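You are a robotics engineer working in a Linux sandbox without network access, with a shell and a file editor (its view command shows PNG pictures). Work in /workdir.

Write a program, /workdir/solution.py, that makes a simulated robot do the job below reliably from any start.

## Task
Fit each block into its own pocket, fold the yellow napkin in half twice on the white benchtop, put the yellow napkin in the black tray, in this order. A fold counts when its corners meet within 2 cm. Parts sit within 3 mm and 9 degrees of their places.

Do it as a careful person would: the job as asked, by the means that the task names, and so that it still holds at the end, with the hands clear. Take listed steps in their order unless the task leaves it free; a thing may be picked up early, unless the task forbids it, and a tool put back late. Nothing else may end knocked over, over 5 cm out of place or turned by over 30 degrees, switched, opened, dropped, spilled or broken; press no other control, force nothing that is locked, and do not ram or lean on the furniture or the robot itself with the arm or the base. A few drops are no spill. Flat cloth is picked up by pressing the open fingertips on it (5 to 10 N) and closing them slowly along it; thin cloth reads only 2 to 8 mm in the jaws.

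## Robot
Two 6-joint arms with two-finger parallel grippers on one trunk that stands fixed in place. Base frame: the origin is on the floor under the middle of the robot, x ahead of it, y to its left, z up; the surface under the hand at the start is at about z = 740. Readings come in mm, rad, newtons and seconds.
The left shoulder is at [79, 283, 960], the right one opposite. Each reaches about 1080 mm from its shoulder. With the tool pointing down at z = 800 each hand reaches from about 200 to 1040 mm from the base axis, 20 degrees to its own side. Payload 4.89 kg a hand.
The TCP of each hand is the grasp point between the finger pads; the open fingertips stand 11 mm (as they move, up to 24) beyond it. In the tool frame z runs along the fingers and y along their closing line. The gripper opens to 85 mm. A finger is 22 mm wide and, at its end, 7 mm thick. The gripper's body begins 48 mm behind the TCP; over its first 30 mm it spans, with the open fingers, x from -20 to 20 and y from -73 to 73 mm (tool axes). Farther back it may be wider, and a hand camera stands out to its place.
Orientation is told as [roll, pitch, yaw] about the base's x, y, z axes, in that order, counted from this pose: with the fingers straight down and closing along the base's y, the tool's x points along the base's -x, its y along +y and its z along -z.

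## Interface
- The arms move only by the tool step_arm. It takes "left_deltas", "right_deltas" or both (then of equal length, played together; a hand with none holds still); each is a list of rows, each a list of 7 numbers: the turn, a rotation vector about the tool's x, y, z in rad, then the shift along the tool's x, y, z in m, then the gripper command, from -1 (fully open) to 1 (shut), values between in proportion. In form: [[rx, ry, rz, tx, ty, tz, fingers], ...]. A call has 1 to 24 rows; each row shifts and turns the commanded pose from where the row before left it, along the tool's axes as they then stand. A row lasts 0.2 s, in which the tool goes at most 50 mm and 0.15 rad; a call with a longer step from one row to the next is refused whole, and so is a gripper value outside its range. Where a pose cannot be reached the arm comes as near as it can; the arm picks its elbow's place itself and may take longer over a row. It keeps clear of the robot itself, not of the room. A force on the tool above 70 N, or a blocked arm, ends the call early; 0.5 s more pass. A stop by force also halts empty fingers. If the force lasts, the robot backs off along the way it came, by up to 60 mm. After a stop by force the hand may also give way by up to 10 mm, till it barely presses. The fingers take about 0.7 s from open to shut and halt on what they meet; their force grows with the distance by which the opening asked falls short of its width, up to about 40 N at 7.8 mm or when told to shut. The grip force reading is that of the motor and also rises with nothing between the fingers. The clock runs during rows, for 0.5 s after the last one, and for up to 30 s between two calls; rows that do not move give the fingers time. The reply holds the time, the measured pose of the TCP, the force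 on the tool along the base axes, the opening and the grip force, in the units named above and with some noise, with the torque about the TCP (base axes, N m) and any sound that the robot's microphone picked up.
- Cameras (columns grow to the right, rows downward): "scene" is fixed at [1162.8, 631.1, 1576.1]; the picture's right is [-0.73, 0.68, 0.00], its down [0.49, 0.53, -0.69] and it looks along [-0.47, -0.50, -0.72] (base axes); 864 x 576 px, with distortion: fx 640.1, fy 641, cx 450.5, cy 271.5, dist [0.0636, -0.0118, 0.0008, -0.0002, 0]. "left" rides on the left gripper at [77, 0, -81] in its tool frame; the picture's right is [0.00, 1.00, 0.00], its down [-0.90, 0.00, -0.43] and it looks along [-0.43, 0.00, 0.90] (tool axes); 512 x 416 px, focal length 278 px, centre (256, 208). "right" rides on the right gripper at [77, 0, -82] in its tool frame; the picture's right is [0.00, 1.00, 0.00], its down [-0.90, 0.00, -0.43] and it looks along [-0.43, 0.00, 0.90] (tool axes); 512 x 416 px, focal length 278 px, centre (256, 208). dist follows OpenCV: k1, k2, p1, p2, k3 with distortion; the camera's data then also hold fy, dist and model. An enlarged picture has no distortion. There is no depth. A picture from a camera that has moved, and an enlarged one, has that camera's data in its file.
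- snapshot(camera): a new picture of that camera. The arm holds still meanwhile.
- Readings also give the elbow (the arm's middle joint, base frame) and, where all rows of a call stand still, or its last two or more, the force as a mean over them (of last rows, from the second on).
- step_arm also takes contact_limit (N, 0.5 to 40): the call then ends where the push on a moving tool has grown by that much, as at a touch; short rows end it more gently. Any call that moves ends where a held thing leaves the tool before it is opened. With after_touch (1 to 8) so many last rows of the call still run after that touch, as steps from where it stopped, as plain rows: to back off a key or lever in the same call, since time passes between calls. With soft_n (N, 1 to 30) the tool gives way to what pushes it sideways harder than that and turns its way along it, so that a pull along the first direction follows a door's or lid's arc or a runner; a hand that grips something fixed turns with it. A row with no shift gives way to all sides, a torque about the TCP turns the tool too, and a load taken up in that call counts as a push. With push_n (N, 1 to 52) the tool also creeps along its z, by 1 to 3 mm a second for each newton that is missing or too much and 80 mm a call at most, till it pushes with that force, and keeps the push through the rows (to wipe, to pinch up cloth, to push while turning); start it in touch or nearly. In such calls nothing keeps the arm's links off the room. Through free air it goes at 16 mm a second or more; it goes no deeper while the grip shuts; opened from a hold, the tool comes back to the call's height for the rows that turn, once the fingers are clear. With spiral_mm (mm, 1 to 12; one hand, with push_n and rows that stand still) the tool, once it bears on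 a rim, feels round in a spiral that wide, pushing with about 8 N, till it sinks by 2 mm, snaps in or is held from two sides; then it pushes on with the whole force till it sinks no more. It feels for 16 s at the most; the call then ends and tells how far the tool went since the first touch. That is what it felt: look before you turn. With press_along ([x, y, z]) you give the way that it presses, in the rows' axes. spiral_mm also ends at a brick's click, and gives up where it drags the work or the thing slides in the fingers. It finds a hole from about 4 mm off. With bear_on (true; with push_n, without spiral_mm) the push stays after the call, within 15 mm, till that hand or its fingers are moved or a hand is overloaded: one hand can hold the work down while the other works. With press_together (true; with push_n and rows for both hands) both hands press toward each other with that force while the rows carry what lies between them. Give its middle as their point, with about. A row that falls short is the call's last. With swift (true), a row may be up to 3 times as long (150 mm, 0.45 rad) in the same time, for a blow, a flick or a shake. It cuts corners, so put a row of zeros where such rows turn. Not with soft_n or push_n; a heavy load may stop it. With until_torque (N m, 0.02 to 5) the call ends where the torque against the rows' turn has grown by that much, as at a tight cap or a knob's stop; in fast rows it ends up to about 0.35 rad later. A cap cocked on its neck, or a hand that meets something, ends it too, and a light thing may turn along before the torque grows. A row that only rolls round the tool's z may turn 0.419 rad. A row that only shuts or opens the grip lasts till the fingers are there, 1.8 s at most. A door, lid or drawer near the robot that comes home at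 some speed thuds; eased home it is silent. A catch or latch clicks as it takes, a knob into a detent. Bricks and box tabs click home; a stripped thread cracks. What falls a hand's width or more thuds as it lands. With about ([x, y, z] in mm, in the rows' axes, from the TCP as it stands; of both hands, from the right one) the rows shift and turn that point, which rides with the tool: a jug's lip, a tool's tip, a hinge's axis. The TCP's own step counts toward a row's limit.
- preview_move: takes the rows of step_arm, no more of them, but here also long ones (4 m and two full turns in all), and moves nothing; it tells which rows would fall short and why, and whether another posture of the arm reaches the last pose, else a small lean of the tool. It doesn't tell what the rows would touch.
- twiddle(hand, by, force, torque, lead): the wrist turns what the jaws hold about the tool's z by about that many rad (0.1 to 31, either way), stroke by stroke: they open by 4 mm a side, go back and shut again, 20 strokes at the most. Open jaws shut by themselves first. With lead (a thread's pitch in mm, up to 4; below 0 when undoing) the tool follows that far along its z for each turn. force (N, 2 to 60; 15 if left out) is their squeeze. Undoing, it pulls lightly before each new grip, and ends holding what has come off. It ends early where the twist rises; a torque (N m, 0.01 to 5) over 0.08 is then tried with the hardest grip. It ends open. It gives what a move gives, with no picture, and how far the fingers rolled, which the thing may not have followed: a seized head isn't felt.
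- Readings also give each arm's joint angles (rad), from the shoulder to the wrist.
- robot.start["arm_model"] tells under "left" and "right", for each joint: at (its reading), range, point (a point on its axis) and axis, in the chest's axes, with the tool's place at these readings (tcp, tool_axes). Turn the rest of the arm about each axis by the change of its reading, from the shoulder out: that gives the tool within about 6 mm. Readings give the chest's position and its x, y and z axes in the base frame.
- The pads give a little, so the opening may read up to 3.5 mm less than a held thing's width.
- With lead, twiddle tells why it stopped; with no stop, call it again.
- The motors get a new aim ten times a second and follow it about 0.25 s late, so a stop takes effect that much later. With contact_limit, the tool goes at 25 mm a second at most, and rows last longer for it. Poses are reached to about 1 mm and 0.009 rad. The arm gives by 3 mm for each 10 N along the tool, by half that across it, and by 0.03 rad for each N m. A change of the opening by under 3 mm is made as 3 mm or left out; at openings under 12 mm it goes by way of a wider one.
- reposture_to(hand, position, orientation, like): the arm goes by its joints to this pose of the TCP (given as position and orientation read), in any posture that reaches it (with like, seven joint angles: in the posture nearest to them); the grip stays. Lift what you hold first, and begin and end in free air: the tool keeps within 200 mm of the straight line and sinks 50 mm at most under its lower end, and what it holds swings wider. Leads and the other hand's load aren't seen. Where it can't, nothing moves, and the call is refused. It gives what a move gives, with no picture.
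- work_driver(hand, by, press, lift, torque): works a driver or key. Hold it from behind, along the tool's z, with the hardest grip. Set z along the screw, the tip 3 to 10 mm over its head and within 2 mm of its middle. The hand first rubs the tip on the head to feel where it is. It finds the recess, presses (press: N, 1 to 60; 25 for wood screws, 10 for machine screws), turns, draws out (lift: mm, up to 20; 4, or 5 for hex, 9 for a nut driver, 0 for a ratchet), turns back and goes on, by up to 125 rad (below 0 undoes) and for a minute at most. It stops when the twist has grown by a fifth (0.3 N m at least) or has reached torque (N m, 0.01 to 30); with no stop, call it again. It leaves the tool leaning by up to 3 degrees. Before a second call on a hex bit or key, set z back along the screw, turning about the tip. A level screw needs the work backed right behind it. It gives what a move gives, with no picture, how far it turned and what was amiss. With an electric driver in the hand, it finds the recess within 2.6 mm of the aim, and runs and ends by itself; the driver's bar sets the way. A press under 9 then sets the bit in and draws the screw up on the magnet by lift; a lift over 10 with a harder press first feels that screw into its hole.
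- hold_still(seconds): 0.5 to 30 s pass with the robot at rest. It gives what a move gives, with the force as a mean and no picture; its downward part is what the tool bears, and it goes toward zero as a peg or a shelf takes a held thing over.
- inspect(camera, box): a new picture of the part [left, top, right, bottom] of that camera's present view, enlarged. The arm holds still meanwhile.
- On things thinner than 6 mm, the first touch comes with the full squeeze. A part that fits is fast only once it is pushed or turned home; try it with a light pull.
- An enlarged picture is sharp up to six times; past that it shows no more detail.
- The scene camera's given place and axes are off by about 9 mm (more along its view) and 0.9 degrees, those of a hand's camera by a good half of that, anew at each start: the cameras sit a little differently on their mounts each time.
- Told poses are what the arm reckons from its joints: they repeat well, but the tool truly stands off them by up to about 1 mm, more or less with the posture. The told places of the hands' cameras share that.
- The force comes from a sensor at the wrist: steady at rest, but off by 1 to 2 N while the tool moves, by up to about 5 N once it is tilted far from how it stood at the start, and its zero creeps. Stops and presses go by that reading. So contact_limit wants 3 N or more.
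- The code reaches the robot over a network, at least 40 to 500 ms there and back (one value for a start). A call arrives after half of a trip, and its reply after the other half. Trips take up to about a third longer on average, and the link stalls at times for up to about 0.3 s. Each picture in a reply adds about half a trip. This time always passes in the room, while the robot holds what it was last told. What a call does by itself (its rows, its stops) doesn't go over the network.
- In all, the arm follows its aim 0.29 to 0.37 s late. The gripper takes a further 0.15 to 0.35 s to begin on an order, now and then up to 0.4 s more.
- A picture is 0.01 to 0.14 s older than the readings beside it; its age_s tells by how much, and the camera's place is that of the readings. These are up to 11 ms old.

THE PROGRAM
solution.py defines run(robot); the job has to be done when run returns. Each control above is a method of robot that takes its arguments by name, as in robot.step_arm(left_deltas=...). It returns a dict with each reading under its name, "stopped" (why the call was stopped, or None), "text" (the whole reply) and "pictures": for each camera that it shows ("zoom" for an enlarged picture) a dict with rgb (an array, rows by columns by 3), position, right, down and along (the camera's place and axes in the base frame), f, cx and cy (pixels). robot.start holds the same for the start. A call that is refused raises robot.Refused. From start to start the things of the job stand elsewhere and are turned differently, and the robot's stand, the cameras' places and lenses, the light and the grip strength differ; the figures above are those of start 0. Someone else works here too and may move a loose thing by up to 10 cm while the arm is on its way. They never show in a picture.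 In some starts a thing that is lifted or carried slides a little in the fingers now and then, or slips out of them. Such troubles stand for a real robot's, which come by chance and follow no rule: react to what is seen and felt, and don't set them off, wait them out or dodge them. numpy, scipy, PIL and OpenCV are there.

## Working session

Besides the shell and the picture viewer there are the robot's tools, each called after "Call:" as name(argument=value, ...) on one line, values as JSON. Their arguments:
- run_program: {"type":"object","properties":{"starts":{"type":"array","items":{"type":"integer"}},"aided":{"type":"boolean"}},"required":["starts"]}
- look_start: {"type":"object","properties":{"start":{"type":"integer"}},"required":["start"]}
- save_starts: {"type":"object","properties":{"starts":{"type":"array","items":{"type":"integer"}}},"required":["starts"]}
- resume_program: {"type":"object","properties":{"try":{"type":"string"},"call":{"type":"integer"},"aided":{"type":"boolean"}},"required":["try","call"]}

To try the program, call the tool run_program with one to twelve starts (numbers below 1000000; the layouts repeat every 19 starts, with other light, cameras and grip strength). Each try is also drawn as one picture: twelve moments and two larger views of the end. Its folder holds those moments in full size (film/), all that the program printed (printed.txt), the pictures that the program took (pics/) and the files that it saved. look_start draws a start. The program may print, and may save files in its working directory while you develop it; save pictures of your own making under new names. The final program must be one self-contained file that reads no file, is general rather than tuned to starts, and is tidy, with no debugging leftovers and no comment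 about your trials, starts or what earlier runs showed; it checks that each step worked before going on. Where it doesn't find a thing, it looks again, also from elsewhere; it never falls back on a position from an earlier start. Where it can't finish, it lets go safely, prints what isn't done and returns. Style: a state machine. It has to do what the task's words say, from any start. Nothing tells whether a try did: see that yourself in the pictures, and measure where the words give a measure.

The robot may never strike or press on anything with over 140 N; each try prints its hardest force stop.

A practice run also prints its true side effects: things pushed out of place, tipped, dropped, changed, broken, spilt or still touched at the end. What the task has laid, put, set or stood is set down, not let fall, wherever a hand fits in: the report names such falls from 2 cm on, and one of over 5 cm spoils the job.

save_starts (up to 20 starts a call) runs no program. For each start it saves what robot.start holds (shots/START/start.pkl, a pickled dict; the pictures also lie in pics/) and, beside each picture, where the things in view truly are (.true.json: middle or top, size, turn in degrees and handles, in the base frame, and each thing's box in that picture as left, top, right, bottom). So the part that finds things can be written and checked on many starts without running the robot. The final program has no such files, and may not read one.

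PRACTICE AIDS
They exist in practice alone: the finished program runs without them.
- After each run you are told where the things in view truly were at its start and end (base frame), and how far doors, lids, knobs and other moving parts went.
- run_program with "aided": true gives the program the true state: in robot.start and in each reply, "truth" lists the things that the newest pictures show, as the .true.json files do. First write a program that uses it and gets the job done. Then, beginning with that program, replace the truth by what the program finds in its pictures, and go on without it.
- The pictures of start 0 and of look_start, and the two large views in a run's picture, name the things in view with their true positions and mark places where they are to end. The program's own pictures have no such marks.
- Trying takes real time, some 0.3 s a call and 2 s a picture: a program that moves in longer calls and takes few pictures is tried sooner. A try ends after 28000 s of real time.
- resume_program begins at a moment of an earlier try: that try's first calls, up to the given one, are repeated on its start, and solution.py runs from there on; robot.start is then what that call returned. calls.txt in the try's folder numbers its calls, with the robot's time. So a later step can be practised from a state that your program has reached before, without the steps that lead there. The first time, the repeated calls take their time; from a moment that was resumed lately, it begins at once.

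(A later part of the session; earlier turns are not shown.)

View /workdir/v/a.png

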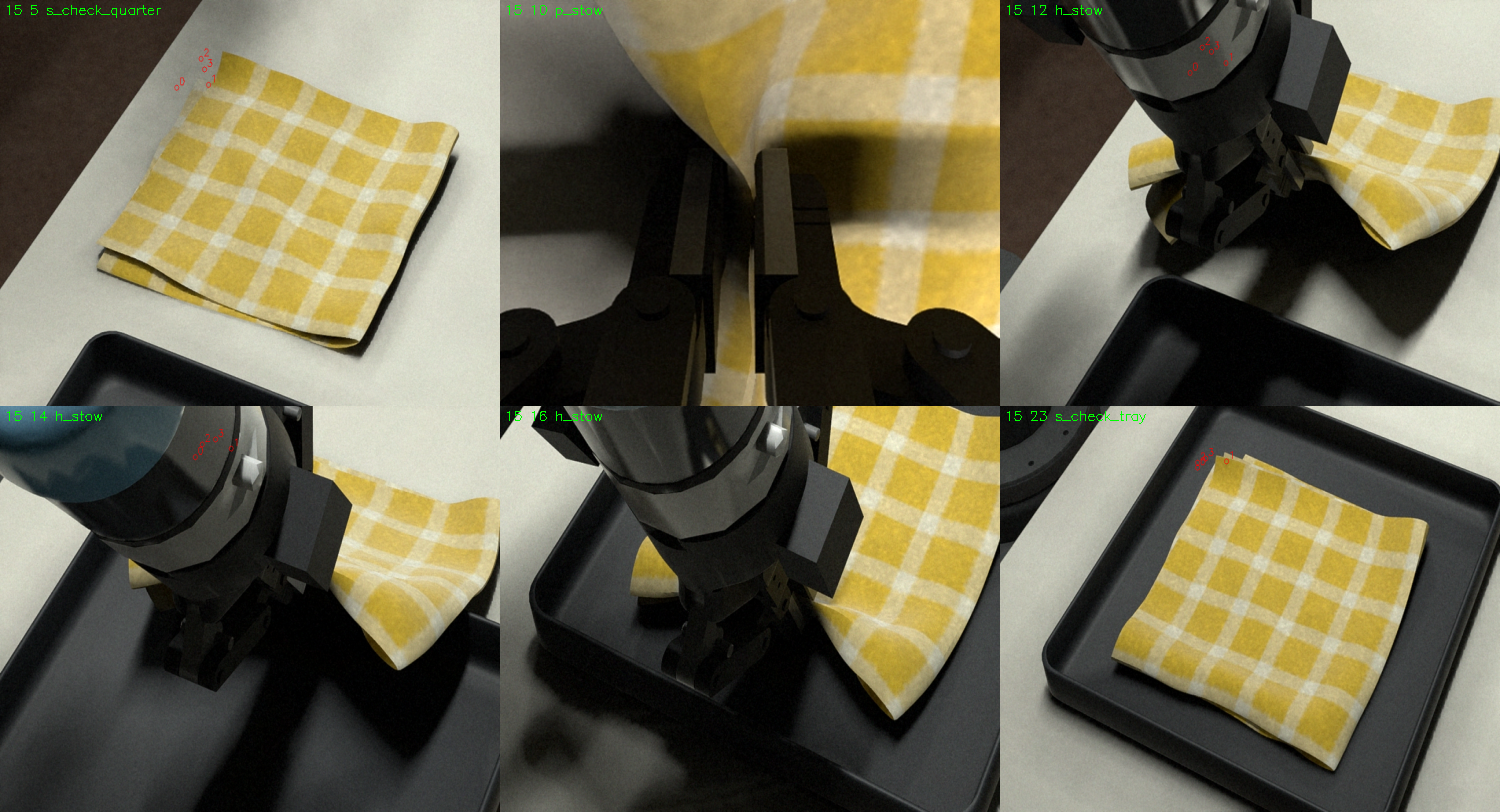

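```bash
cd /workdir; cat src/p6*.py src/p7*.py
```

```text
# ---------------------------------------------------------------- what is known of the bench

SIDEWAYS = -np.pi / 2


class Scene:
    """Where things stand, and the looking with the left hand's camera that finds it out."""

    def __init__(self, rig):
        self.rig, self.arm = rig, rig.left
        self.tints = {name: bench_tint(picture) for name, picture in rig.lens.items()}
        self.board = self.tray = self.front = self.napkin = None
        self.loose, self.seated = {}, set()

    def blocks(self, but=None):
        frames = {**self.loose, **{shape: shape.seat(self.board) for shape in self.seated}}
        return {shape: frame for shape, frame in frames.items() if shape is not but}

    def obstacles(self, but=None):
        """Points on the hard things that stand on the bench."""
        points = [frame.carry(BLOCK_POINTS[shape]) for shape, frame in self.blocks(but).items()]
        return np.vstack([self.board.carry(BOARD_POINTS), self.tray.carry(TRAY_POINTS), *points])

    def napkin_points(self):
        return at_height(self.napkin.plan.places[::3, ::3][self.napkin.depth[::3, ::3] > 6], BENCH_Z + 22)

    def look(self, points=None):
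        picture = self.rig.view(self.arm, points)
        return picture, Colours(picture, self.tints[self.arm.name])

    def look_from(self, pose, points=None):
        self.rig.travel(self.arm, self.arm.drawn_in(pose))
        return self.look(points)

    def hint(self, spot):
        picture = self.rig.overview()
        return spot(picture, Colours(picture, self.tints["scene"]))

    def search(self, thing, spot, hint, yaw=0.0):
        """Look for a thing near a hint, then all over the bench; gives what `spot` makes of it."""
        sides = (350, 100, 550, -150) if yaw == 0 else (-50, -250, 200, 450)
        places = [(x, y) for y in sides for x in (620, 850, 420)]
        if hint is not None:
            places = [hint[:2], hint[:2] - (60, 0)] + places
        for place in places:
            found = spot(*self.look_from(self.arm.facing(at_height(place, BENCH_Z), 400, yaw)))
            if found is not None:
                return found
        raise Trouble(f"{thing} is nowhere to be seen")

    # The fixed things

    def find_board(self):
        def spot(picture, colours):
            for guess in (self.board, spot_board(picture, colours)):
                if guess is not None:
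                    hiding = {shape: shape.seat(guess) for shape in self.seated}
                    fit = fit_board(picture, guess, hiding, freedoms((5, 5, 5), (0.01, 0.01, 0.06)), (6, 4, 2.5, 1.5, 1))
                    if fit.support > 0.4:
                        return Frame(at_height(fit.frame.p, BENCH_Z + BOARD_HEIGHT), turn(fit.frame.yaw))
            return None

        hint = self.board or self.hint(spot_board)
        self.board = self.search("the board", spot, hint and hint.p)

    def calibrate(self):
        """Find how the camera truly sits on the hand, from several views of the board."""
        arm, middle = self.arm, self.board.p
        azimuth = arm.posture(tool_pose(middle)).azimuth
        poses = [arm.facing(middle + (-170, y, 0), 330, 0.0) for y in (140, -110)]
        poses += [arm.facing(middle, distance, azimuth + swing)
                  for swing, distance in ((0, 260), (1.5, 170), (0, 170), (-1.5, 170))]
        sightings = []
        for pose in poses:
            picture, _ = self.look_from(pose, self.board.carry(BOARD_CORNERS * 1.25))
            fit = fit_board(picture, self.board, {}, freedoms((8, 8, 8), (0.015, 0.015, 0.04)), (14, 9, 6, 4, 2.5, 1.5, 1))
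            if fit.support > 0.45:
                sightings.append((picture, fit.matches))
        if len(sightings) < 5:
            raise Trouble("the board was not made out in enough views")
        fix, board, residue = camera_fix(sightings, self.board)
        if residue > 0.35:
            raise Trouble("the views of the board disagree")
        arm.fix, self.board = fix, board

    def find_front(self):
        hint = self.hint(bench_front)
        self.front = self.search("the bench's front edge", bench_front, hint and np.array([max(hint + 40, 380), 100]))

    def spot_tray(self, picture, colours):
        return track_tray(picture, colours, self.tray, morph(yellowness(colours) > 0.15, cv2.MORPH_DILATE, 4))

    def find_tray(self):
        hint = self.tray or self.hint(spot_tray)
        self.tray = self.search("the tray", self.spot_tray, hint and hint.p + (0, 170, 0), SIDEWAYS)

    # The blocks

    def hiding(self, picture, shape, frame):
        """Where other blocks stand in front of one."""
        distance = length(frame.p - picture.camera.p)
        return blocks_mask(picture, {s: f for s, f in self.blocks(shape).items() if length(f.p - picture.camera.p) < distance})

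    def shows_seated(self, picture, colours, shape):
        """Whether a picture shows a block down in its pocket. The pocket's floor has the block's colour too."""
        seat = shape.seat(self.board)
        hidden = self.hiding(picture, shape, seat)
        whole = picture.outline_mask(seat.carry(shape.corners))
        proud = whole & ~hidden & ~picture.hand & ~picture.outline_mask(self.board.carry(at_height(grown(shape.rim, 1.5), 0)))
        if proud.sum() <= 0.2 * whole.sum() or colours.of_block(shape, 36 * picture.scale_at(seat.p), 1)[proud].mean() < 0.35:
            return False
        fit = fit_block(picture, shape, seat, freedoms((1, 1, 4), (0.03, 0.03, 0.05)), (4, 2, 1), hidden, inner=True)
        return fit.support > 0.42 and length(fit.frame.p - seat.p) < 3.0 and fit.frame.lean < 0.09

    def check_pockets(self):
        """Look at the board from two sides to see which blocks sit in their pockets."""
        self.find_board()
        azimuth = self.arm.posture(tool_pose(self.board.p)).azimuth
        found = set()
        for swing in (0.0, 1.2, -1.2):
            pose = self.arm.facing(self.board.p, 210, azimuth + swing)
            picture, colours = self.look_from(pose, self.board.carry(prism(BOARD_OUTLINE * 1.1, -BOARD_HEIGHT, 30)))
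            fit = fit_board(picture, self.board, self.blocks())
            if fit.support > 0.4:
                self.board = fit.frame
            found |= {shape for shape in SHAPES if shape not in found and self.shows_seated(picture, colours, shape)}
            if swing and found >= self.seated or len(found) == len(SHAPES):
                break
        self.seated = found
        self.loose = {shape: frame for shape, frame in self.loose.items() if shape not in found}

    def find_blocks(self):
        """Find the blocks whose places are not known, looking from as many places as it takes."""
        wanted = [shape for shape in SHAPES if shape not in self.blocks()]
        near = [(self.front + x, y) for x in (70, 250) for y in (390, 130)]
        wider = [(self.front + x, y) for y in (600, -120, 260) for x in (40, 220, 400)]
        best = {}
        for count, place in enumerate(near + [self.board.p[:2] - (70, 0)] + wider):
            enough = 0.75 if count < 5 else 0.55
            wanted = [shape for shape in wanted if shape not in best or best[shape].support < enough]
            if not wanted:
                break
            picture, colours = self.look_from(self.arm.facing(at_height(place, BENCH_Z), 270, 0.0))
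            middle = picture.on_level(picture.size * (0.5, 0.4), BENCH_Z)
            for shape in wanted:
                fit = find_block(picture, colours, shape, self.board, middle, 380, self.blocks())
                if fit and (shape not in best or fit.support > best[shape].support):
                    best[shape] = fit
        self.loose.update({shape: fit.frame for shape, fit in best.items()})

    def track(self, shape, least):
        """Look closely at a loose block; gives its frame, or None if it is no longer where it was."""
        frame = self.loose[shape]
        picture, colours = self.look(frame.carry(shape.corners * 1.8))
        hidden = self.hiding(picture, shape, frame)
        fit = fit_block(picture, shape, frame, on_level(3, 0.1 * (shape.ways < 8)), (4, 2, 1), hidden)
        return fit.frame if fit.support * colour_share(picture, colours, shape, fit.frame, hidden) > least else None

    def refind(self, shape):
        """Look for a block round the place where it was; it counts as lost if it isn't there."""
        last = self.loose.pop(shape)
        pose = self.arm.facing(at_height(last.p, BENCH_Z) - (30, 0, 0), 210, 0.0)
        fit = find_block(*self.look_from(pose), shape, self.board, last.p, 170, self.blocks())
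        if fit and fit.support > 0.55:
            self.loose[shape] = fit.frame

    # The napkin

    def spot_napkin(self, picture, colours, plan=WORKSPACE):
        excluded = blocks_mask(picture, self.blocks()) | picture.outline_mask(self.board.carry(BOARD_CORNERS * 1.02))
        return see_cloth(picture, colours, plan, excluded)

    def find_napkin(self, hint=None):
        """See the whole napkin from above, and the tray too if it shows."""
        def spot(picture, colours):
            self.tray = self.spot_tray(picture, colours) or self.tray
            return self.spot_napkin(picture, colours)

        if hint is None:
            hint = getattr(self.napkin or self.hint(self.spot_napkin), "middle", None)
        rough = self.search("the napkin", spot, hint, SIDEWAYS)
        for distance, yaw, ahead in ((430, SIDEWAYS, 50), (500, SIDEWAYS, 90), (470, 0.0, 70), (520, -0.8, 70), (None, 0, 0)):
            if rough.whole:
                box = prism(rough.outline + 30 * unit(rough.outline - rough.middle), BENCH_Z, BENCH_Z + 30)
                reach = np.ptp(rough.outline, axis=0) / 2 + 40
                cloth = self.spot_napkin(*self.look(box), Plan(rough.middle - reach, rough.middle + reach, 1.25))
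                if cloth and cloth.whole:
                    self.napkin = cloth
                    return cloth
            if distance:
                target = at_height(rough.middle - ahead * towards(yaw), BENCH_Z)
                rough = spot(*self.look_from(self.arm.facing(target, distance, yaw))) or rough
        raise Trouble("part of the napkin stays hidden")
# ---------------------------------------------------------------- handling the blocks

CARRY_Z = BENCH_Z + 62 + BLOCK_HEIGHT / 2


class BlockHand:
    """The left hand at work on the blocks. `hold` is the tool's frame in that of the block it holds."""

    def __init__(self, rig, scene):
        self.rig, self.scene, self.arm = rig, scene, rig.left
        self.shape = self.grip = self.hold = None
        self.for_pocket = False

    def seats(self, shape):
        return [shape.seat(self.scene.board, way) for way in range(shape.ways)]

    def grip_for(self, shape, holds, frame, goals):
        """A grip that keeps off the napkin as well, if there is one."""
        hard = self.scene.obstacles(shape)
        return (choose_grip(self.arm, holds, frame, goals, np.vstack([hard, self.scene.napkin_points()]), hard)
                or choose_grip(self.arm, holds, frame, goals, hard, hard))

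    def free_places(self, shape, near):
        """Places on the bench with room all round, the handiest first."""
        front = self.scene.front
        places = Plan((max(front + 70, 400), 20), (max(front + 260, 620), self.scene.board.p[1] + 200), 20.0).places.reshape(-1, 2)
        taken = np.vstack([self.scene.obstacles(shape)[::3], self.scene.napkin_points()[::5]])[:, :2]
        room = length(places[:, None] - taken).min(1)
        order = np.argsort(0.1 * length(places - near[:2]) - np.minimum(room, 110))
        chosen = []
        for place in places[order[room[order] > 45]]:
            if all(length(place - other) > 90 for other in chosen):
                chosen.append(place)
        return chosen[:4]

    def staging_grip(self, shape, frame):
        """A grip with which a block can be stood somewhere from where it can go to its pocket."""
        standing = frame.lean < 0.5
        holds = upright_holds(shape) if standing else raising_holds(shape, frame)
        for place in self.free_places(shape, frame.p):
            stages = [Frame(at_height(place, BENCH_Z + BLOCK_HEIGHT / 2), turn(yaw)) for yaw in np.radians(np.arange(0, 360, 30))]
            onward = [(self.grip_for(shape, upright_holds(shape), stage, self.seats(shape)), stage) for stage in stages]
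            good = [stage for grip, stage in onward if grip]
            grip = good and self.grip_for(shape, holds, frame, good)
            if grip or not standing and (grip := self.grip_for(shape, holds, frame, stages)):
                return grip
        return None

    def plan(self):
        """Choose the next block and its grip. Far pockets come first, while the hand can still lean over the near ones."""
        scene = self.scene
        for shape in sorted(scene.loose, key=lambda s: -length(s.seat(scene.board).p - self.arm.base)):
            frame = scene.loose[shape]
            grip = frame.lean < 0.5 and self.grip_for(shape, upright_holds(shape), frame, self.seats(shape))
            self.for_pocket = bool(grip)
            grip = grip or self.staging_grip(shape, frame)
            if grip:
                self.shape, self.grip = shape, grip
                return
        raise Trouble("no block can be gripped")

    def take(self):
        """Grip the chosen block and lift it; False if it has been moved in the meantime."""
        rig, scene, arm, shape, grip = self.rig, self.scene, self.arm, self.shape, self.grip
        arm.order = grip.opening
        rig.travel(arm, (scene.loose[shape] @ grip.hold).backed(LOOK_BACK))
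        seen = scene.track(shape, 0.55)
        if seen is None:
            return False
        scene.loose[shape] = seen
        pick = seen @ grip.hold
        rig.go({arm: [pick.backed(32)]})
        touched = rig.move({arm: [pick]}, step=5, contact_limit=5)
        again = None if touched else scene.track(shape, 0.3)
        if again is None or length(again.p - seen.p) > 3:
            rig.go({arm: [arm.pose.backed(45)]}, step=20)
            return False
        rig.set_fingers({arm: 0})
        self.hold = self.squared(seen.inverse() @ arm.pose)
        del scene.loose[shape]
        self.check_width()
        rig.go({arm: [arm.pose.raised(max(30.0, CARRY_Z - seen.p[2]))]}, step=(20,), rest=1)
        self.check_hold(*scene.look(self.held().carry(shape.corners * 1.5)))
        return True

    def squared(self, hold):
        """A measured hold, after the closing jaws have centred the block and squared it up."""
        planned = self.grip.hold
        line = planned.R[:, 1]
        return Frame(hold.p - line * ((hold.p - planned.p) @ line), planned.R)

    def held(self):
        return self.arm.pose @ self.hold.inverse()

    def check_width(self):
        if not -5.0 < self.arm.opening - self.grip.width < 3.0:
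            raise Trouble(f"the jaws read {self.arm.opening:.0f} mm on the {self.shape.name} block")

    def check_hold(self, picture, colours):
        """See whether the block has slid in the fingers, and correct the hold if so."""
        self.check_width()
        expected = self.held()
        axes = picture.tool.R
        near = fit_block(picture, self.shape, expected, freedoms((3, 0.5, 3), (0.01, 0.08, 0.02), axes), (4, 2, 1, 0.8), inner=True)
        far = fit_block(picture, self.shape, expected, freedoms((8, 0.5, 8), (0.01, 0.25, 0.05), axes), (12, 8, 5, 3, 1.5, 0.8), inner=True)
        fit = far if far.support > near.support + 0.1 else near
        slid = length(fit.frame.p - expected.p) > 2.0 or length(rotvec_of(fit.frame.R @ expected.R.T)) > 0.07
        if slid and fit.support > 0.55:
            self.hold = fit.frame.inverse() @ self.arm.pose

    def bring_over(self, goal):
        """Carry the block over everything to above a goal."""
        arm = self.arm
        above = (goal @ self.hold).raised(CARRY_Z - goal.p[2])
        self.rig.go({arm: self.rig.crossing(arm, above, above.p[2])}, step=40, rest=1)
        self.check_width()

    def fit(self):
        """Put the held block into its pocket and let go; False if it will not go in."""
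        rig, scene, arm, shape = self.rig, self.scene, self.arm, self.shape
        in_board = scene.board.inverse() @ self.grip.goal
        for _ in range(3):
            self.bring_over(scene.board @ in_board)
            picture, colours = scene.look(np.vstack([scene.board.carry(BOARD_CORNERS), self.held().carry(shape.corners)]))
            self.check_hold(picture, colours)
            fit = fit_board(picture, scene.board, {**scene.blocks(), shape: self.held()})
            if fit.support < 0.35:
                scene.find_board()
                continue
            scene.board = fit.frame
            place = scene.board @ in_board @ self.hold
            if not arm.reaches(place, margin=0) or hand_room(place, self.grip.width + 7, scene.obstacles()) < -1:
                return False
            rig.go({arm: [place.raised(POCKET_DEPTH + 22), place.raised(POCKET_DEPTH + 10)]}, step=12)
            rig.move({arm: [place.raised(-6)]}, step=2.5, contact_limit=4)
            if arm.pose.p[2] - place.p[2] > 4:
                rig.play({arm: [arm.still()] * 3}, push_n=10, spiral_mm=3, press_along=[float(v) for v in -arm.pose.R[2]])
            self.check_width()
            if arm.pose.p[2] - place.p[2] <= 4:
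                self.release()
                return True
        return False

    def set_down(self, goal):
        """Stand the held block on the bench."""
        arm, shape = self.arm, self.shape
        self.bring_over(goal)
        self.check_hold(*self.scene.look(self.held().carry(shape.corners * 1.5)))
        place = goal @ self.hold
        self.rig.go({arm: [place.raised(16)]}, step=20)
        self.rig.move({arm: [place.raised(-10)]}, step=4, contact_limit=4)
        self.scene.loose[shape] = goal
        self.release()

    def set_aside(self):
        """Put whatever the hand holds down on a free place, turned as it is."""
        held = self.held()
        low = held.carry(self.shape.corners)[:, 2].min()
        for place in self.free_places(self.shape, held.p) + [held.p]:
            pose = self.arm.pose.shifted(at_height(place[:2] - held.p[:2], BENCH_Z - low))
            if self.arm.reaches(pose, margin=0):
                self.rig.move({self.arm: self.rig.crossing(self.arm, pose.raised(25), pose.p[2] + 62)}, step=35)
                self.rig.move({self.arm: [pose.raised(-15)]}, step=5, contact_limit=4)
                break
        self.release()

    def release(self):
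        arm = self.arm
        self.hold = None
        self.rig.set_fingers({arm: min(FULL_OPENING, max(arm.opening, self.grip.width) + 7)})
        self.rig.go({arm: [arm.pose.raised(25), arm.pose.raised(65)]}, step=(12, 25), rest=1)

    def check_seated(self):
        """Look whether the block that was just let go sits in its pocket."""
        seat = self.shape.seat(self.scene.board)
        if self.scene.shows_seated(*self.scene.look(seat.carry(self.shape.corners * 2.2)), self.shape):
            self.scene.seated.add(self.shape)
        return self.shape in self.scene.seated
```

```bash
cd /workdir; cat src/p2*.py src/p3*.py
```

```text
# ---------------------------------------------------------------- the blocks and their board

BLOCK_HEIGHT = 42.0
BLOCK_CHAMFER = 1.3
BOARD_HALF = 84.0
BOARD_HEIGHT = 20.0
POCKET_PITCH = 56.0
POCKET_DEPTH = 13.0
POCKET_PLAY = 0.75


def ring(a, b, corners, phase=0.0):
    t = phase + np.arange(corners) * 2 * np.pi / corners
    return np.column_stack([a * np.cos(t), b * np.sin(t)])


def quad(bottom, top, half_height):
    return np.array([[bottom, -half_height], [top, half_height], [-top, half_height], [-bottom, -half_height]],
                    float)


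def grown(polygon, by):
    normals = -left_of(unit(np.roll(polygon, -1, 0) - polygon))
    before = np.roll(normals, 1, 0)
    return polygon + by * (normals + before) / (1 + (normals * before).sum(1))[:, None]


def prism(polygon, low, high):
    return np.vstack([at_height(polygon, low), at_height(polygon, high)])


class Shape:
    """A block: its section, its pocket's cell, how many ways it fits, the closing lines (degrees) along
    which the jaws square it up, those along which they only hold it, and its hue (degrees) and least
    saturation. Its frame is at mid-height."""

    def __init__(self, name, section, cell, ways, lines, spare_lines, colour):
        self.name, self.section, self.ways, self.colour = name, section, ways, colour
        self.cell = POCKET_PITCH * np.array(cell, float)
        self.lines = [(np.radians(line + flip), line in lines) for line in (*lines, *spare_lines) for flip in (0, 180)]
        self.rim = grown(section, POCKET_PLAY) + self.cell
        end = BLOCK_HEIGHT / 2
        self.corners = np.vstack([prism(section, BLOCK_CHAMFER - end, end - BLOCK_CHAMFER),
                                  prism(grown(section, -BLOCK_CHAMFER), -end, end)])

    def seat(self, board, way=0):
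        """The block's frame in its pocket; the board's frame is at the middle of its top."""
        return board @ Frame(at_height(self.cell, BLOCK_HEIGHT / 2 - POCKET_DEPTH),
                             turn(2 * np.pi * way / self.ways))

    def rests(self):
        """The block's frames at rest on a level at z = 0: standing, then lying on each kind of side."""
        frames = [Frame(UP * BLOCK_HEIGHT / 2)]
        count = len(self.section)
        for k in range(count // self.ways):
            a, b = self.section[k], self.section[(k + 1) % count]
            along = unit(b - a)
            if a @ along < 0 < b @ along:
                inward = left_of(along)
                frames.append(Frame(-UP * (a @ inward), [[*along, 0], [0, 0, -1], [*inward, 0]]))
        return frames


SHAPES = [
    Shape("oblong", quad(19, 19, 9), (0, 0), 2, (0, 90), (), (-95, 0.12)),
    Shape("round", ring(16.5, 16.5, 16), (0, 1), 16, np.arange(11.25, 180, 22.5), (), (125, 0.12)),
    Shape("oval", ring(20, 12, 16), (0, -1), 2, (90,), (0,), (49, 0.25)),
    Shape("half-round", ring(20, 20, 16)[:9] - (0, 9), (1, 0), 1, (90,), (0,), (-25, 0.11)),
    Shape("triangular", ring(21, 21, 3, np.pi / 2), (-1, 0), 3, (30, 90, 150), (), (22, 0.36)),
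    Shape("square", quad(14, 14, 14), (-1, 1), 4, (0, 90), (), (2, 0.27)),
    Shape("hexagonal", ring(18, 18, 6), (1, 1), 6, (30, 90, 150), (), (-137, 0.14)),
    Shape("pentagonal", ring(18, 18, 5, np.pi / 2), (-1, -1), 5, (18, 54, 90, 126, 162), (), (180, 0.13)),
    Shape("trapezoid", quad(19, 9, 11), (1, -1), 1, (90,), (0,), None),
]
BOARD_OUTLINE = quad(BOARD_HALF, BOARD_HALF, BOARD_HALF)
BOARD_CORNERS = prism(BOARD_OUTLINE, -BOARD_HEIGHT, 0)


# ---------------------------------------------------------------- colours

def disc(radius):
    size = 2 * max(1, int(round(radius))) + 1
    return cv2.getStructuringElement(cv2.MORPH_ELLIPSE, (size, size))


def morph(mask, operation, radius):
    return cv2.morphologyEx(np.uint8(mask), operation, disc(radius)) > 0


def blobs(mask, least=1):
    """The connected parts of a mask, the largest first."""
    count, labels, stats, _ = cv2.connectedComponentsWithStats(np.uint8(mask), connectivity=4)
    order = sorted(range(1, count), key=lambda k: -stats[k, cv2.CC_STAT_AREA])
    return [labels == k for k in order if stats[k, cv2.CC_STAT_AREA] >= least]


def hue_and_saturation(rgb):
    r, g, b = np.moveaxis(rgb / rgb.sum(-1, keepdims=True), -1, 0)
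    x, y = 2 * r - g - b, np.sqrt(3) * (g - b)
    return np.degrees(np.arctan2(y, x)), np.hypot(x, y)


def bench_tint(picture):
    """The white benchtop's colour as this camera shows it, from a picture that is mostly of the bench."""
    pixels = np.stack(np.meshgrid(*(np.arange(0, n, 4) for n in picture.size)), -1)
    places = picture.on_level(pixels, BENCH_Z)
    rgb = picture.rgb[::4, ::4][(length(places[..., :2]) < 1250) & (places[..., 0] > 200)] + 1.0
    rgb = rgb[rgb.min(1) >= np.percentile(rgb.min(1), 75)]
    return np.median(rgb / rgb.mean(1, keepdims=True), 0)


class Colours:
    """A picture's hue, saturation and brightness, balanced on the white benchtop."""

    def __init__(self, picture, tint):
        smooth = cv2.GaussianBlur(np.float32(picture.rgb), (0, 0), 0.9)
        rgb = smooth / np.float32(tint) + 1.5
        plain = (hue_and_saturation(rgb)[1] < 0.1) & (rgb.min(2) > 0.6 * np.percentile(rgb.min(2), 97))
        if plain.mean() > 0.15:
            own = np.median(rgb[plain], 0)
            rgb = rgb / (own / own.mean())
        self.hue, self.saturation = hue_and_saturation(rgb)
        self.bright = np.float32(rgb.mean(2))
        self.free = ~picture.hand

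    def near(self, hue, spread, least):
        return (np.abs((self.hue - hue + 180) % 360 - 180) < spread) & (self.saturation > least) & self.free

    def wood(self):
        return self.near(31, 11, 0.17) & (self.saturation < 0.47)

    def bench(self):
        return (self.saturation < 0.13) & (self.bright > 0.3 * np.percentile(self.bright, 95)) & self.free

    def darker(self, ratio, radius):
        """Grey pixels darker than their surroundings."""
        size = 2 * int(radius) + 1
        around = cv2.morphologyEx(self.bright, cv2.MORPH_CLOSE, np.ones((size, size), np.uint8))
        return (self.bright < ratio * around) & (self.saturation < 0.16) & self.free

    def of_block(self, shape, radius, leniency=2):
        """Pixels of a block's colour, judged strictly (0) to leniently (2)."""
        if shape.colour is None:
            return self.darker((0.3, 0.48, 0.68)[leniency], radius)
        hue, least = shape.colour
        spread = 10.5 if 0 < hue < 60 else 21
        return self.near(hue, spread, least * (1.3, 1.0, 0.6)[leniency])


# ---------------------------------------------------------------- fitting models to edges

Edges = namedtuple("Edges", "points tangents sided")
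Matches = namedtuple("Matches", "points normals targets seen")
Fit = namedtuple("Fit", "frame support error matches")


def freedoms(shifts, turns, axes=np.eye(3)):
    """Expected shifts along, and turns about, some axes; 0 holds one fixed."""
    return np.diag([*shifts, *turns]) @ np.kron(np.eye(2), axes.T)


def on_level(shift, yaw):
    return freedoms((shift, shift, 0), (0, 0, yaw))


def along_edges(loop, spacing, sided, closed=True):
    """Samples along a chain of points; `sided` edges are searched from their right, as seen from above."""
    points, tangents = [], []
    for a, b in zip(loop, np.roll(loop, -1, 0) if closed else loop[1:]):
        count = max(1, int(length(b - a) / spacing))
        margin = min(0.5, 1.5 / max(length(b - a), 1e-6))
        t = margin + (1 - 2 * margin) * (np.arange(count) + 0.5) / count
        if length(b - a) > 2.5:
            points += list(a + (b - a) * t[:, None])
            tangents += [unit(b - a)] * count
    return Edges(np.reshape(points, (-1, 3)), np.reshape(tangents, (-1, 3)), np.full(len(points), sided))


def joined(parts):
    return Edges(*(np.concatenate(column) for column in zip(*parts)))


BOARD_EDGES = joined([along_edges(at_height(BOARD_OUTLINE[::-1], 0), 4.0, True)]
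                     + [along_edges(at_height(shape.rim, 0), 3.0, True) for shape in SHAPES])


def block_edges(picture, shape, frame, inner):
    """A block's outline in a picture, and on request the edges between its end and its sides."""
    order = cv2.convexHull(np.float32(picture.pixels(frame.carry(shape.corners))), clockwise=True,
                           returnPoints=False)[:, 0]
    parts = [along_edges(shape.corners[order], 1.5, False)]
    eye = frame.local(picture.camera.p)
    if inner and abs(eye[2]) > BLOCK_HEIGHT / 2:
        z = np.sign(eye[2]) * (BLOCK_HEIGHT - BLOCK_CHAMFER) / 2
        loop = grown(shape.section, -BLOCK_CHAMFER / 2)
        for a, b in zip(loop, np.roll(loop, -1, 0)):
            if (eye[:2] - a) @ left_of(unit(b - a)) < -10:
                parts.append(along_edges(at_height([a, b], z), 3.0, False, closed=False))
    return joined(parts)


def match_edges(picture, image, frame, edges, reach, hidden):
    """For each sample of a model's edges, the picture's edge that lies within `reach` mm of it."""
    world = frame.carry(edges.points)
    pixels = picture.pixels(world)
    tangent = unit(picture.pixels(world + edges.tangents @ frame.R.T) - pixels)
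    normal = left_of(tangent)
    scale = picture.scale_at(world.mean(0))
    span = max(2.5, reach * scale)
    offsets = np.linspace(span + 1, -span - 1, 2 * int(min(2 * span, 24)) + 5)
    line = pixels[:, None] + offsets[:, None] * normal[:, None]
    seen = picture.shows(pixels, 4) & (sample(hidden, line[:, len(offsets) // 4:-len(offsets) // 4]).max(1) < 0.5)
    width = np.clip(0.6 * scale, 1, 3)
    profile = np.mean([sample(image, line + k * width * tangent[:, None]) for k in (-1, -0.5, 0, 0.5, 1)], 0)
    step = offsets[0] - offsets[1]
    slope = length(profile[:, 2:] - profile[:, :-2]) / (2 * step)
    slope /= np.sqrt(profile.mean((1, 2)) + 6)[:, None]
    before, middle, after = slope[:, :-2], slope[:, 1:-1], slope[:, 2:]
    offsets = offsets[2:-2]
    peak = (middle >= before) & (middle > after) & (middle > np.maximum(0.22, 0.35 * middle.max(1, keepdims=True)))
    merit = np.where(edges.sided[:, None], 100 + offsets, middle * (1 - 0.5 * (offsets / span) ** 2))
    best = np.where(peak, merit, -1).argmax(1)
    rows = np.arange(len(best))
    a, b, c = before[rows, best], middle[rows, best], after[rows, best]
    found = offsets[best] - step * np.clip(0.5 * (a - c) / np.minimum(a - 2 * b + c, -1e-9), -0.5, 0.5)
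    good = seen & peak.any(1)
    return Matches(edges.points[good], normal[good], (pixels + found[:, None] * normal)[good], int(seen.sum()))


def nudged(frame, change):
    return Frame(frame.p + change[:3], spin(change[3:]) @ frame.R)


def edge_gaps(picture, frame, matches, camera=None):
    """How far, in mm, the matched edges lie from the model's."""
    gaps = ((picture.pixels(frame.carry(matches.points), camera) - matches.targets) * matches.normals).sum(1)
    return gaps / picture.scale_at(frame.p)


def fit_edges(picture, frame, edges_at, doubt, reaches, hidden=None):
    """Move a model till its edges lie on the picture's. Each row of `doubt` is a way in which its frame
    may be off, by the amount expected. Gives the frame, the share of edges found and the error left."""
    image = cv2.GaussianBlur(np.float32(picture.rgb), (0, 0), 0.8)
    hidden = np.float32(picture.hand if hidden is None else picture.hand | hidden)
    basis = doubt[length(doubt) > 0]
    change = np.zeros(len(basis))
    floor = max(0.25, 0.45 / picture.scale_at(frame.p))
    for reach in reaches:
        now = nudged(frame, change @ basis)
        matches = match_edges(picture, image, now, edges_at(now), reach, hidden)
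        if len(matches.points) < 12:
            return Fit(frame, 0.0, np.inf, matches)
        for tolerance in np.maximum(floor, reach * np.array([0.6, 0.35, 0.2, 0.2])):
            gaps, *others = (edge_gaps(picture, nudged(frame, (change + d) @ basis), matches)
                             for d in [0, *np.eye(len(basis)) * 0.01])
            slopes = (np.array(others) - gaps) / 0.01
            weighted = slopes / (1 + (gaps / tolerance) ** 2) ** 2
            information = weighted @ slopes.T + np.eye(len(basis))
            change -= np.linalg.solve(information, weighted @ gaps + change)
    frame = nudged(frame, change @ basis)
    support = (np.abs(edge_gaps(picture, frame, matches)) < 2 * floor).sum() / matches.seen
    spread = basis.T @ np.linalg.inv(information) @ basis
    return Fit(frame, float(support), float(np.sqrt(np.trace(spread[:2, :2]))), matches)


def fit_block(picture, shape, frame, doubt, reaches=(3, 1.5, 0.8), hidden=None, inner=False):
    return fit_edges(picture, frame, lambda now: block_edges(picture, shape, now, inner), doubt, reaches, hidden)


def blocks_mask(picture, blocks):
    """Where blocks, given as {shape: frame}, show in a picture."""
    mask = np.zeros(picture.rgb.shape[:2], bool)
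    for shape, frame in blocks.items():
        if picture.camera.local(frame.p)[2] > 40:
            mask |= picture.outline_mask(frame.carry(shape.corners * 1.06))
    return mask


def fit_board(picture, board, blocks, doubt=on_level(4, 0.05), reaches=(4, 2.5, 1.5, 1)):
    return fit_edges(picture, board, lambda now: BOARD_EDGES, doubt, reaches, blocks_mask(picture, blocks))


def camera_fix(sightings, board):
    """The correction of a hand camera's told place that makes several views of the board agree."""
    def frames(x):
        return nudged(Frame([0, 0, 0]), x[:6]), nudged(board, np.array([x[6], x[7], 0, 0, 0, x[8]]))

    def gaps(x):
        fix, moved = frames(x)
        each = [edge_gaps(picture, moved, matches, picture.told @ fix) for picture, matches in sightings]
        return np.concatenate([*each, x[:3] / 8, x[3:6] / 0.015])

    result = least_squares(gaps, np.zeros(9), loss="soft_l1", f_scale=0.4, x_scale=[1, 1, 1, *[0.004] * 3, 1, 1, 0.01])
    return (*frames(result.x), float(np.median(np.abs(result.fun))))


# ---------------------------------------------------------------- finding the board and the blocks

class Plan:
    """A grid on the bench, seen from above: rows run along x and columns along y."""

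    def __init__(self, low, high, cell):
        self.low, self.cell = np.array(low, float), cell
        self.places = np.stack(np.meshgrid(*(np.arange(a, b, cell) for a, b in zip(low, high)), indexing="ij"), -1)

    def draw(self, picture, image, z=BENCH_Z):
        pixels = picture.pixels(at_height(self.places, z))
        values = cv2.remap(np.float32(image), np.float32(pixels), None, cv2.INTER_LINEAR)
        return values * picture.shows(pixels, 0).reshape(values.shape[:2] + (1,) * (values.ndim - 2))

    def index(self, places):
        """(column, row) of places."""
        return ((np.asarray(places, float)[..., :2] - self.low) / self.cell)[..., ::-1]

    def place(self, indices):
        return self.low + self.cell * np.asarray(indices, float)[..., ::-1]

    def read(self, values, places):
        return sample(np.float32(values), self.index(places))

    def fill(self, polygon):
        mask = np.zeros(self.places.shape[:2], np.uint8)
        return cv2.fillPoly(mask, [np.int32(np.round(self.index(polygon) * 8))], 1, shift=3) > 0

    def room(self, free):
        """Each cell's distance from the nearest one that is not free."""
        return cv2.distanceTransform(np.pad(np.uint8(free), 1), cv2.DIST_L2, 5)[1:-1, 1:-1] * self.cell


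WORKSPACE = Plan((150, -750), (1200, 750), 4.0)


def spot_board(picture, colours):
    """The board's rough frame, from the grid of its nine colours in wood; None if it isn't in view."""
    top = BENCH_Z + BOARD_HEIGHT

    def layer(mask, blur):
        return np.pad(cv2.GaussianBlur(WORKSPACE.draw(picture, mask, top), (0, 0), blur), 32)

    wood = layer(colours.wood(), 1.0)
    radius = 30 * picture.scale_at(picture.on_level(picture.size / 2, top))
    marks = [(layer(colours.of_block(s, radius), 1.5), s.cell, 1.0) for s in SHAPES]
    marks += [(wood, (x, y), 0.3) for x in (-77, -28, 28, 77) for y in (-77, -28, 28, 77)]
    marks += [(wood, p, -0.2) for a in (-60, 0, 60) for b in (-93, 93) for p in ((a, b), (b, a))]
    rows, columns = WORKSPACE.places.shape[:2]
    best = (5.0, None)
    for yaw in np.radians(np.arange(0, 360, 4)):
        score = np.zeros((rows, columns), np.float32)
        for values, place, weight in marks:
            i, j = np.round(turn(yaw)[:2, :2] @ place / WORKSPACE.cell).astype(int) + 32
            score += weight * values[i:i + rows, j:j + columns]
        if score.max() > best[0]:
            place = WORKSPACE.places.reshape(-1, 2)[score.argmax()]
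            best = (score.max(), Frame(at_height(place, top), turn(yaw)))
    return best[1]


def block_blobs(picture, colours, shape, board):
    """Patches of a block's colour and about its size, other than its empty pocket."""
    scale = picture.scale_at(picture.on_level(picture.size * (0.5, 0.35), BENCH_Z + 30))
    pocket = picture.outline_mask(board.carry(at_height(grown(shape.rim, 1.5), 0)))
    found = []
    for leniency in (1, 0, 2):
        mask = morph(colours.of_block(shape, 36 * scale, leniency), cv2.MORPH_OPEN, 1.5 * scale)
        for blob in blobs(mask, 120 * scale ** 2)[:30]:
            middle = picture.on_level(np.argwhere(blob).mean(0)[::-1], BENCH_Z + 25)
            area = blob.sum() / picture.scale_at(middle) ** 2
            fresh = all((blob & other).sum() < 0.85 * (blob | other).sum() for other, _ in found)
            if fresh and 200 < area < 4500 and (blob & pocket).sum() < 0.8 * blob.sum() and length(middle[:2]) < 1300:
                found.append((blob, middle))
    return found


def rests_like(picture, shape, blob, level, rests):
    """Resting frames whose outline covers a patch, with their overlaps, the best first."""
    cells = np.argwhere(blob)[:, ::-1]
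    shrink = min(1.0, 40 / np.sqrt(len(cells)))
    middle = cells.mean(0)
    patch = cv2.warpAffine(np.float32(blob), np.c_[np.eye(2) * shrink, 60 - middle * shrink], (120, 120))
    scored = []
    for rest in rests:
        period = 360 / shape.ways if rest.lean < 0.1 else 360
        place = at_height(picture.on_level(middle, level + rest.p[2]), level)
        for yaw in np.radians(np.arange(0, period, 8 if rest.lean < 0.1 else 12)):
            frame = Frame(place, turn(yaw)) @ rest
            moments = cv2.moments(np.float32(hull_of(picture.pixels(frame.carry(shape.corners)))))
            centroid = np.array([moments["m10"], moments["m01"]]) / moments["m00"]
            frame = frame.shifted(picture.on_level(middle, frame.p[2]) - picture.on_level(centroid, frame.p[2]))
            outline = (hull_of(picture.pixels(frame.carry(shape.corners))) - middle) * shrink + 60
            drawn = cv2.fillConvexPoly(np.zeros((120, 120), np.uint8), np.int32(outline * 8), 1, shift=3)
            both = float((patch * drawn).sum())
            scored.append((both / (patch.sum() + drawn.sum() - both), frame))
    return sorted(scored, key=lambda entry: -entry[0])


def colour_share(picture, colours, shape, frame, hidden):
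    """How fully a block's colour fills its outline, from 0 to 1."""
    inside = picture.outline_mask(frame.carry(shape.corners)) & ~hidden & ~picture.hand
    own = colours.of_block(shape, 36 * picture.scale_at(frame.p))
    return min(1.0, own[inside].mean() / 0.5) if inside.any() else 0.0


def find_block(picture, colours, shape, board, near, within, others):
    """The best fit of a block within some distance of a place, or None. It may stand or lie, on the
    bench or on the board."""
    hidden = blocks_mask(picture, {s: f for s, f in others.items()
                                   if length(f.p - picture.camera.p) < length(near - picture.camera.p)})
    patches = [(b, m) for b, m in block_blobs(picture, colours, shape, board) if length((m - near)[:2]) < within]
    best = (0.45, None)
    for rests in (shape.rests()[:1], shape.rests()[1:]):
        for blob, middle in patches[:8]:
            on_board = np.abs(board.local(middle)[:2]).max() < BOARD_HALF
            guesses = rests_like(picture, shape, blob, BENCH_Z + BOARD_HEIGHT * on_board, rests)
            tried = []
            for overlap, frame in guesses:
                if overlap < max(0.4, guesses[0][0] - 0.1) or len(tried) == 4:
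                    break
                if all(length(rotvec_of(frame.R @ other.R.T)) > 0.3 for other in tried):
                    tried.append(frame)
                    fit = fit_block(picture, shape, frame, on_level(4, 0.3), (5, 3, 1.5, 0.8), hidden)
                    merit = fit.support * colour_share(picture, colours, shape, fit.frame, hidden)
                    if merit > best[0] and fit.error < 1.0:
                        best = (merit, fit._replace(support=merit))
        if best[0] > 0.8:
            break
    return best[1]
```

```bash
cd /workdir; cat dev/c.sh; echo ---5; grep -v '  pic' runs/037_start5/log.txt | grep -v step_arm | head -12 | cut -c1-160; grep '  pic' runs/037_start5/log.txt | head -12 | cut -c1-60 | tr '\n' ' '; echo; echo ---8; grep -E 'STATE (fit|stage|find)|PRINT|GRIP|HOLD|FOUND' runs/037_start8/log.txt | cut -c1-170 | head -60
```

```text
#!/bin/bash
# c.sh RUN_START from to [width]
r=${1%_*}; s=${1#*_}; awk -F'[][ ]' -v a=$2 -v b=$3 '$2>=a && $2<=b' /workdir/runs/$(printf %03d $r)_start$s/log.txt | grep -v ' pic \|NAP\|CLOTH\|LACKS' | sed -E "s/, /,/g; s/'press_along': \[[^]]*\]//; s/step_arm//; s/the force on the tool changed.*/touch/; s/^\[([0-9]+) [^]]*\] */\1 /; s/'push_n': /push/; s/'contact_limit': /lim/" | cut -c1-${4:-230}
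---5
[0 0s/0] begin 19:27:10
[0 0s/0] STATE survey 
[41 78s/72] PRINT SURVEY: the bench's front edge is nowhere to be seen
[41 78s/72] STATE survey 
[81 154s/136] PRINT SURVEY: the bench's front edge is nowhere to be seen
[81 154s/136] STATE survey 
[121 231s/205] PRINT SURVEY: the bench's front edge is nowhere to be seen
[121 231s/205] PRINT Gave up at SURVEY: the oblong block is not in its pocket; the round block is not in its pocket; the oval block is not in its pocket; the ha
[2 4s/4]   pic scene survey [4 7s/8]   pic left survey [6 10s/11]   pic left survey [8 13s/14]   pic left survey [10 17s/17]   pic left survey [12 21s/21]   pic left survey [14 25s/25]   pic left survey [16 30s/28]   pic left survey [17 30s/30]   pic scene survey [19 35s/34]   pic left survey [21 39s/37]   pic left survey [23 43s/41]   pic left survey 
---8
[35 53s/65] STATE find_blocks 
[49 77s/89] FOUND 0 {'oblo': 0.5, 'oval': 0.8, 'tria': 1.0, 'squa': 0.2, 'hexa': 1.5, 'pent': 0.9, 'trap': 1.9, 'roun': 0.7, 'half': 1.1}
[49 77s/89] GRIP hexagonal pocket w 31.18 cost 1.71 [-60.0, -0.0, 0.0]
[57 87s/101] HOLD hexagonal kept now-exp [0.0, 0.0, 0.0] [0.0, 0.0, 0.0] true-exp [-1.03, 0.78, 0.4] 0
[57 87s/101] STATE fit_block hexagonal
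[59 90s/104] HOLD hexagonal CHANGED now-exp [1.24, -1.0, -3.8] [1.0, 2.0, 0.0] true-exp [0.04, 1.16, -2.2] 0
[64 99s/114] GRIP round pocket w 32.37 cost 0.25 [-56.0, -0.0, 0.0]
[72 109s/125] HOLD round kept now-exp [0.0, 0.0, 0.0] [0.0, 0.0, 0.0] true-exp [-0.46, 0.55, -0.4] 0
[72 109s/125] STATE fit_block round
[74 112s/129] HOLD round CHANGED now-exp [0.84, -0.75, -1.65] [1.0, 2.0, 0.0] true-exp [-1.11, 0.92, -0.2] 0
[79 121s/137] GRIP square pocket w 28.0 cost 1.77 [-90.0, -0.0, 0.0]
[87 131s/146] HOLD square kept now-exp [0.0, 0.0, 0.0] [0.0, 0.0, 0.0] true-exp [-0.93, 0.09, -0.6] 0
[87 131s/146] STATE fit_block square
[89 134s/151] HOLD square kept now-exp [0.0, 0.0, 0.0] [0.0, 0.0, 0.0] true-exp [-1.32, 0.37, 0.2] 0
[94 142s/158] GRIP half-round pocket w 20.0 cost 4.72 [0.0, -0.0, 0.0]
[102 152s/168] HOLD half-round kept now-exp [0.0, 0.0, 0.0] [0.0, 0.0, 0.0] true-exp [-0.29, 0.92, -0.1] 0
[102 152s/168] STATE fit_block half-round
[104 155s/172] HOLD half-round kept now-exp [0.0, 0.0, 0.0] [0.0, 0.0, 0.0] true-exp [-0.17, 1.81, 0.01] 1
[109 164s/181] GRIP oblong pocket w 38.0 cost 4.72 [-90.0, -0.0, 0.0]
[117 174s/190] HOLD oblong kept now-exp [0.0, 0.0, 0.0] [0.0, 0.0, 0.0] true-exp [-0.05, 0.58, -0.5] 0
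[117 174s/190] STATE fit_block oblong
[119 178s/195] HOLD oblong kept now-exp [0.0, 0.0, 0.0] [0.0, 0.0, 0.0] true-exp [-1.11, 0.79, -0.2] 0
[124 186s/204] GRIP triangular pocket w 31.5 cost 2.68 [-60.0, -0.0, 0.0]
[132 196s/215] HOLD triangular kept now-exp [0.0, 0.0, 0.0] [0.0, 0.0, 0.0] true-exp [-1.12, -0.31, 0.21] 0
[132 196s/215] STATE fit_block triangular
[134 198s/219] HOLD triangular kept now-exp [0.0, 0.0, 0.0] [0.0, 0.0, 0.0] true-exp [-0.8, 0.07, 0.0] 0
[139 206s/229] GRIP trapezoid pocket w 22.0 cost 11.54 [180.0, -0.0, 0.0]
[147 217s/239] HOLD trapezoid kept now-exp [0.0, 0.0, 0.0] [0.0, 0.0, 0.0] true-exp [0.1, 1.43, -0.0] 0
[147 217s/239] STATE fit_block trapezoid
[150 224s/248] HOLD trapezoid kept now-exp [0.0, 0.0, 0.0] [0.0, 0.0, 0.0] true-exp [-0.23, -0.55, -2.0] 0
[156 243s/274] STATE find_blocks trapezoid
[192 303s/334] FOUND 0 {'oval': 1.2, 'pent': 0.8, 'tria': 13.0, 'trap': 242.8, 'oblo': 13.0, 'squa': 13.0, 'hexa': 13.0, 'roun': 13.0, 'half': 13.0}
[192 303s/334] GRIP hexagonal pocket w 31.18 cost 2.47 [-60.0, -0.0, 0.0]
[200 314s/343] HOLD hexagonal CHANGED now-exp [2.1, -1.3, -13.97] [1.0, 1.0, -1.0] true-exp [1.27, -0.28, -12.4] 0
[200 314s/343] STATE fit_block hexagonal
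[202 315s/345] HOLD hexagonal kept now-exp [0.0, 0.0, 0.0] [0.0, 0.0, 0.0] true-exp [-1.47, 1.14, 0.88] 2
[208 331s/363] STATE find_blocks hexagonal
[224 356s/387] FOUND 6 {'oval': 2.1, 'pent': 1.2, 'trap': 13.0}
[224 356s/387] GRIP trapezoid pocket w 22.0 cost 4.66 [180.0, -0.0, 0.0]
[232 368s/397] HOLD trapezoid CHANGED now-exp [0.15, 0.83, -9.99] [3.0, -0.0, 1.0] true-exp [-0.01, 2.49, -13.1] 1
[232 368s/397] STATE fit_block trapezoid
[234 370s/399] HOLD trapezoid kept now-exp [0.0, 0.0, 0.0] [0.0, 0.0, 0.0] true-exp [0.24, 1.95, -2.4] 3
[239 378s/408] GRIP oval pocket w 24.0 cost 4.05 [0.0, -0.0, 0.0]
[247 389s/419] HOLD oval kept now-exp [0.0, 0.0, 0.0] [0.0, 0.0, 0.0] true-exp [-0.26, 0.25, -0.3] 0
[247 389s/419] STATE fit_block oval
[249 392s/422] HOLD oval kept now-exp [0.0, 0.0, 0.0] [0.0, 0.0, 0.0] true-exp [-0.18, -0.11, 0.2] 1
[255 418s/472] STATE find_blocks oval
[273 448s/498] FOUND 6 {'oval': 13.6, 'pent': 1.2, 'trap': 13.1}
[273 448s/498] GRIP trapezoid pocket w 22.0 cost 4.63 [180.0, -0.0, 0.0]
[281 460s/509] HOLD trapezoid CHANGED now-exp [-0.37, -0.8, -9.55] [3.0, -0.0, -1.0] true-exp [-0.76, 1.58, -12.1] 4
[281 460s/509] STATE fit_block trapezoid
[283 462s/511] HOLD trapezoid kept now-exp [0.0, 0.0, 0.0] [0.0, 0.0, 0.0] true-exp [-0.74, 1.69, -3.27] 5
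[289 488s/546] GRIP oval pocket w 24.0 cost 1.82 [0.0, -0.0, 0.0]
[297 498s/555] HOLD oval kept now-exp [0.0, 0.0, 0.0] [0.0, 0.0, 0.0] true-exp [0.15, -0.8, -13.1] 1
[297 498s/555] STATE fit_block oval
[299 500s/558] HOLD oval CHANGED now-exp [0.33, -4.22, -6.62] [2.0, -0.0, 2.0] true-exp [0.43, -0.3, -13.2] 1
[304 519s/585] HOLD oval CHANGED now-exp [0.06, 2.07, 0.17] [2.0, -0.0, -0.0] true-exp [-0.02, 4.13, -4.72] 1
[310 545s/617] GRIP pentagonal pocket w 32.56 cost 1.53 [36.0, -0.0, 0.0]
[318 555s/628] HOLD pentagonal kept now-exp [0.0, 0.0, 0.0] [0.0, 0.0, 0.0] true-exp [0.14, -0.09, 0.3] 0
[318 555s/628] STATE fit_block pentagonal
```

```bash
cd /workdir; dev/c.sh 37_8 147 166 210; python3 dev/sh.py 4 400 37_8 150,156,159,161,163,255,260,262 x; grep '  pic' runs/037_start8/log.txt | awk -F'[][ ]' '($2>=147 && $2<=170)||($2>=249&&$2<=266){printf "%s ",$2}'
```

```text
147 HOLD trapezoid kept now-exp [0.0,0.0,0.0] [0.0,0.0,0.0] true-exp [0.1,1.43,-0.0] 0
147 STATE fit_block trapezoid
148 24  l p[548.3,80.0,848.0] a[1.515,0.005,-0.002] f[0.6,0.0,0.1] t-0.10 w22.1
149 2  l p[548.2,79.9,847.9] a[1.515,0.003,-0.002] f[0.6,0.4,0.2] t-0.05 w22.1
150 HOLD trapezoid kept now-exp [0.0,0.0,0.0] [0.0,0.0,0.0] true-exp [-0.23,-0.55,-2.0] 0
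151 3  l p[549.0,80.0,816.6] a[1.524,-0.004,-0.004] f[0.5,-0.7,0.4] t-0.09 w22.1
152 12 {lim4} l p[549.2,80.1,806.2] a[1.524,-0.004,-0.004] f[-0.1,-0.5,-0.2] t0.01 w22.1 stopped in row 6 (left hand): touch
153 3 {push10,'spiral_mm': 3,} l p[540.8,81.3,794.6] a[1.529,0.009,-0.004] f[0.6,0.0,7.1] t0.00 w22.1 the left tool went since the first touch: [-8.3,1.1,-0.2]
154 2  l p[540.8,81.2,794.7] a[1.527,0.007,-0.004] f[0.3,-0.6,0.4] t-0.02 w28.9
155 6  l p[539.6,83.6,855.5] a[1.527,0.002,0.004] f[0.6,-0.4,-0.5] t-0.07 w29.1
156 STATE find_blocks trapezoid
157 14  l p[607.1,132.3,1140.2] a[0.005,-0.004,0.004] f[-0.0,-0.4,0.0] t-0.12 w85.3
159 7  l p[606.2,131.3,969.7] a[-0.269,-0.002,0.0] f[0.4,-0.8,-0.4] t-0.09 w85.3
161 12  l p[606.2,131.3,969.9] a[0.93,-0.002,0.002] f[0.1,-0.3,-0.1] t-0.02 w85.3
163 21  l p[606.0,131.2,970.1] a[-1.466,-0.003,-0.002] f[0.5,-0.6,0.4] t0.07 w85.3
165 14  l p[337.4,389.0,1010.3] a[0.002,-0.0,0.002] f[-0.3,-0.3,-0.0] t-0.12 w85.3
147 150 156 158 160 162 164 166 168 170 249 255 257 259 261 263 265 
```

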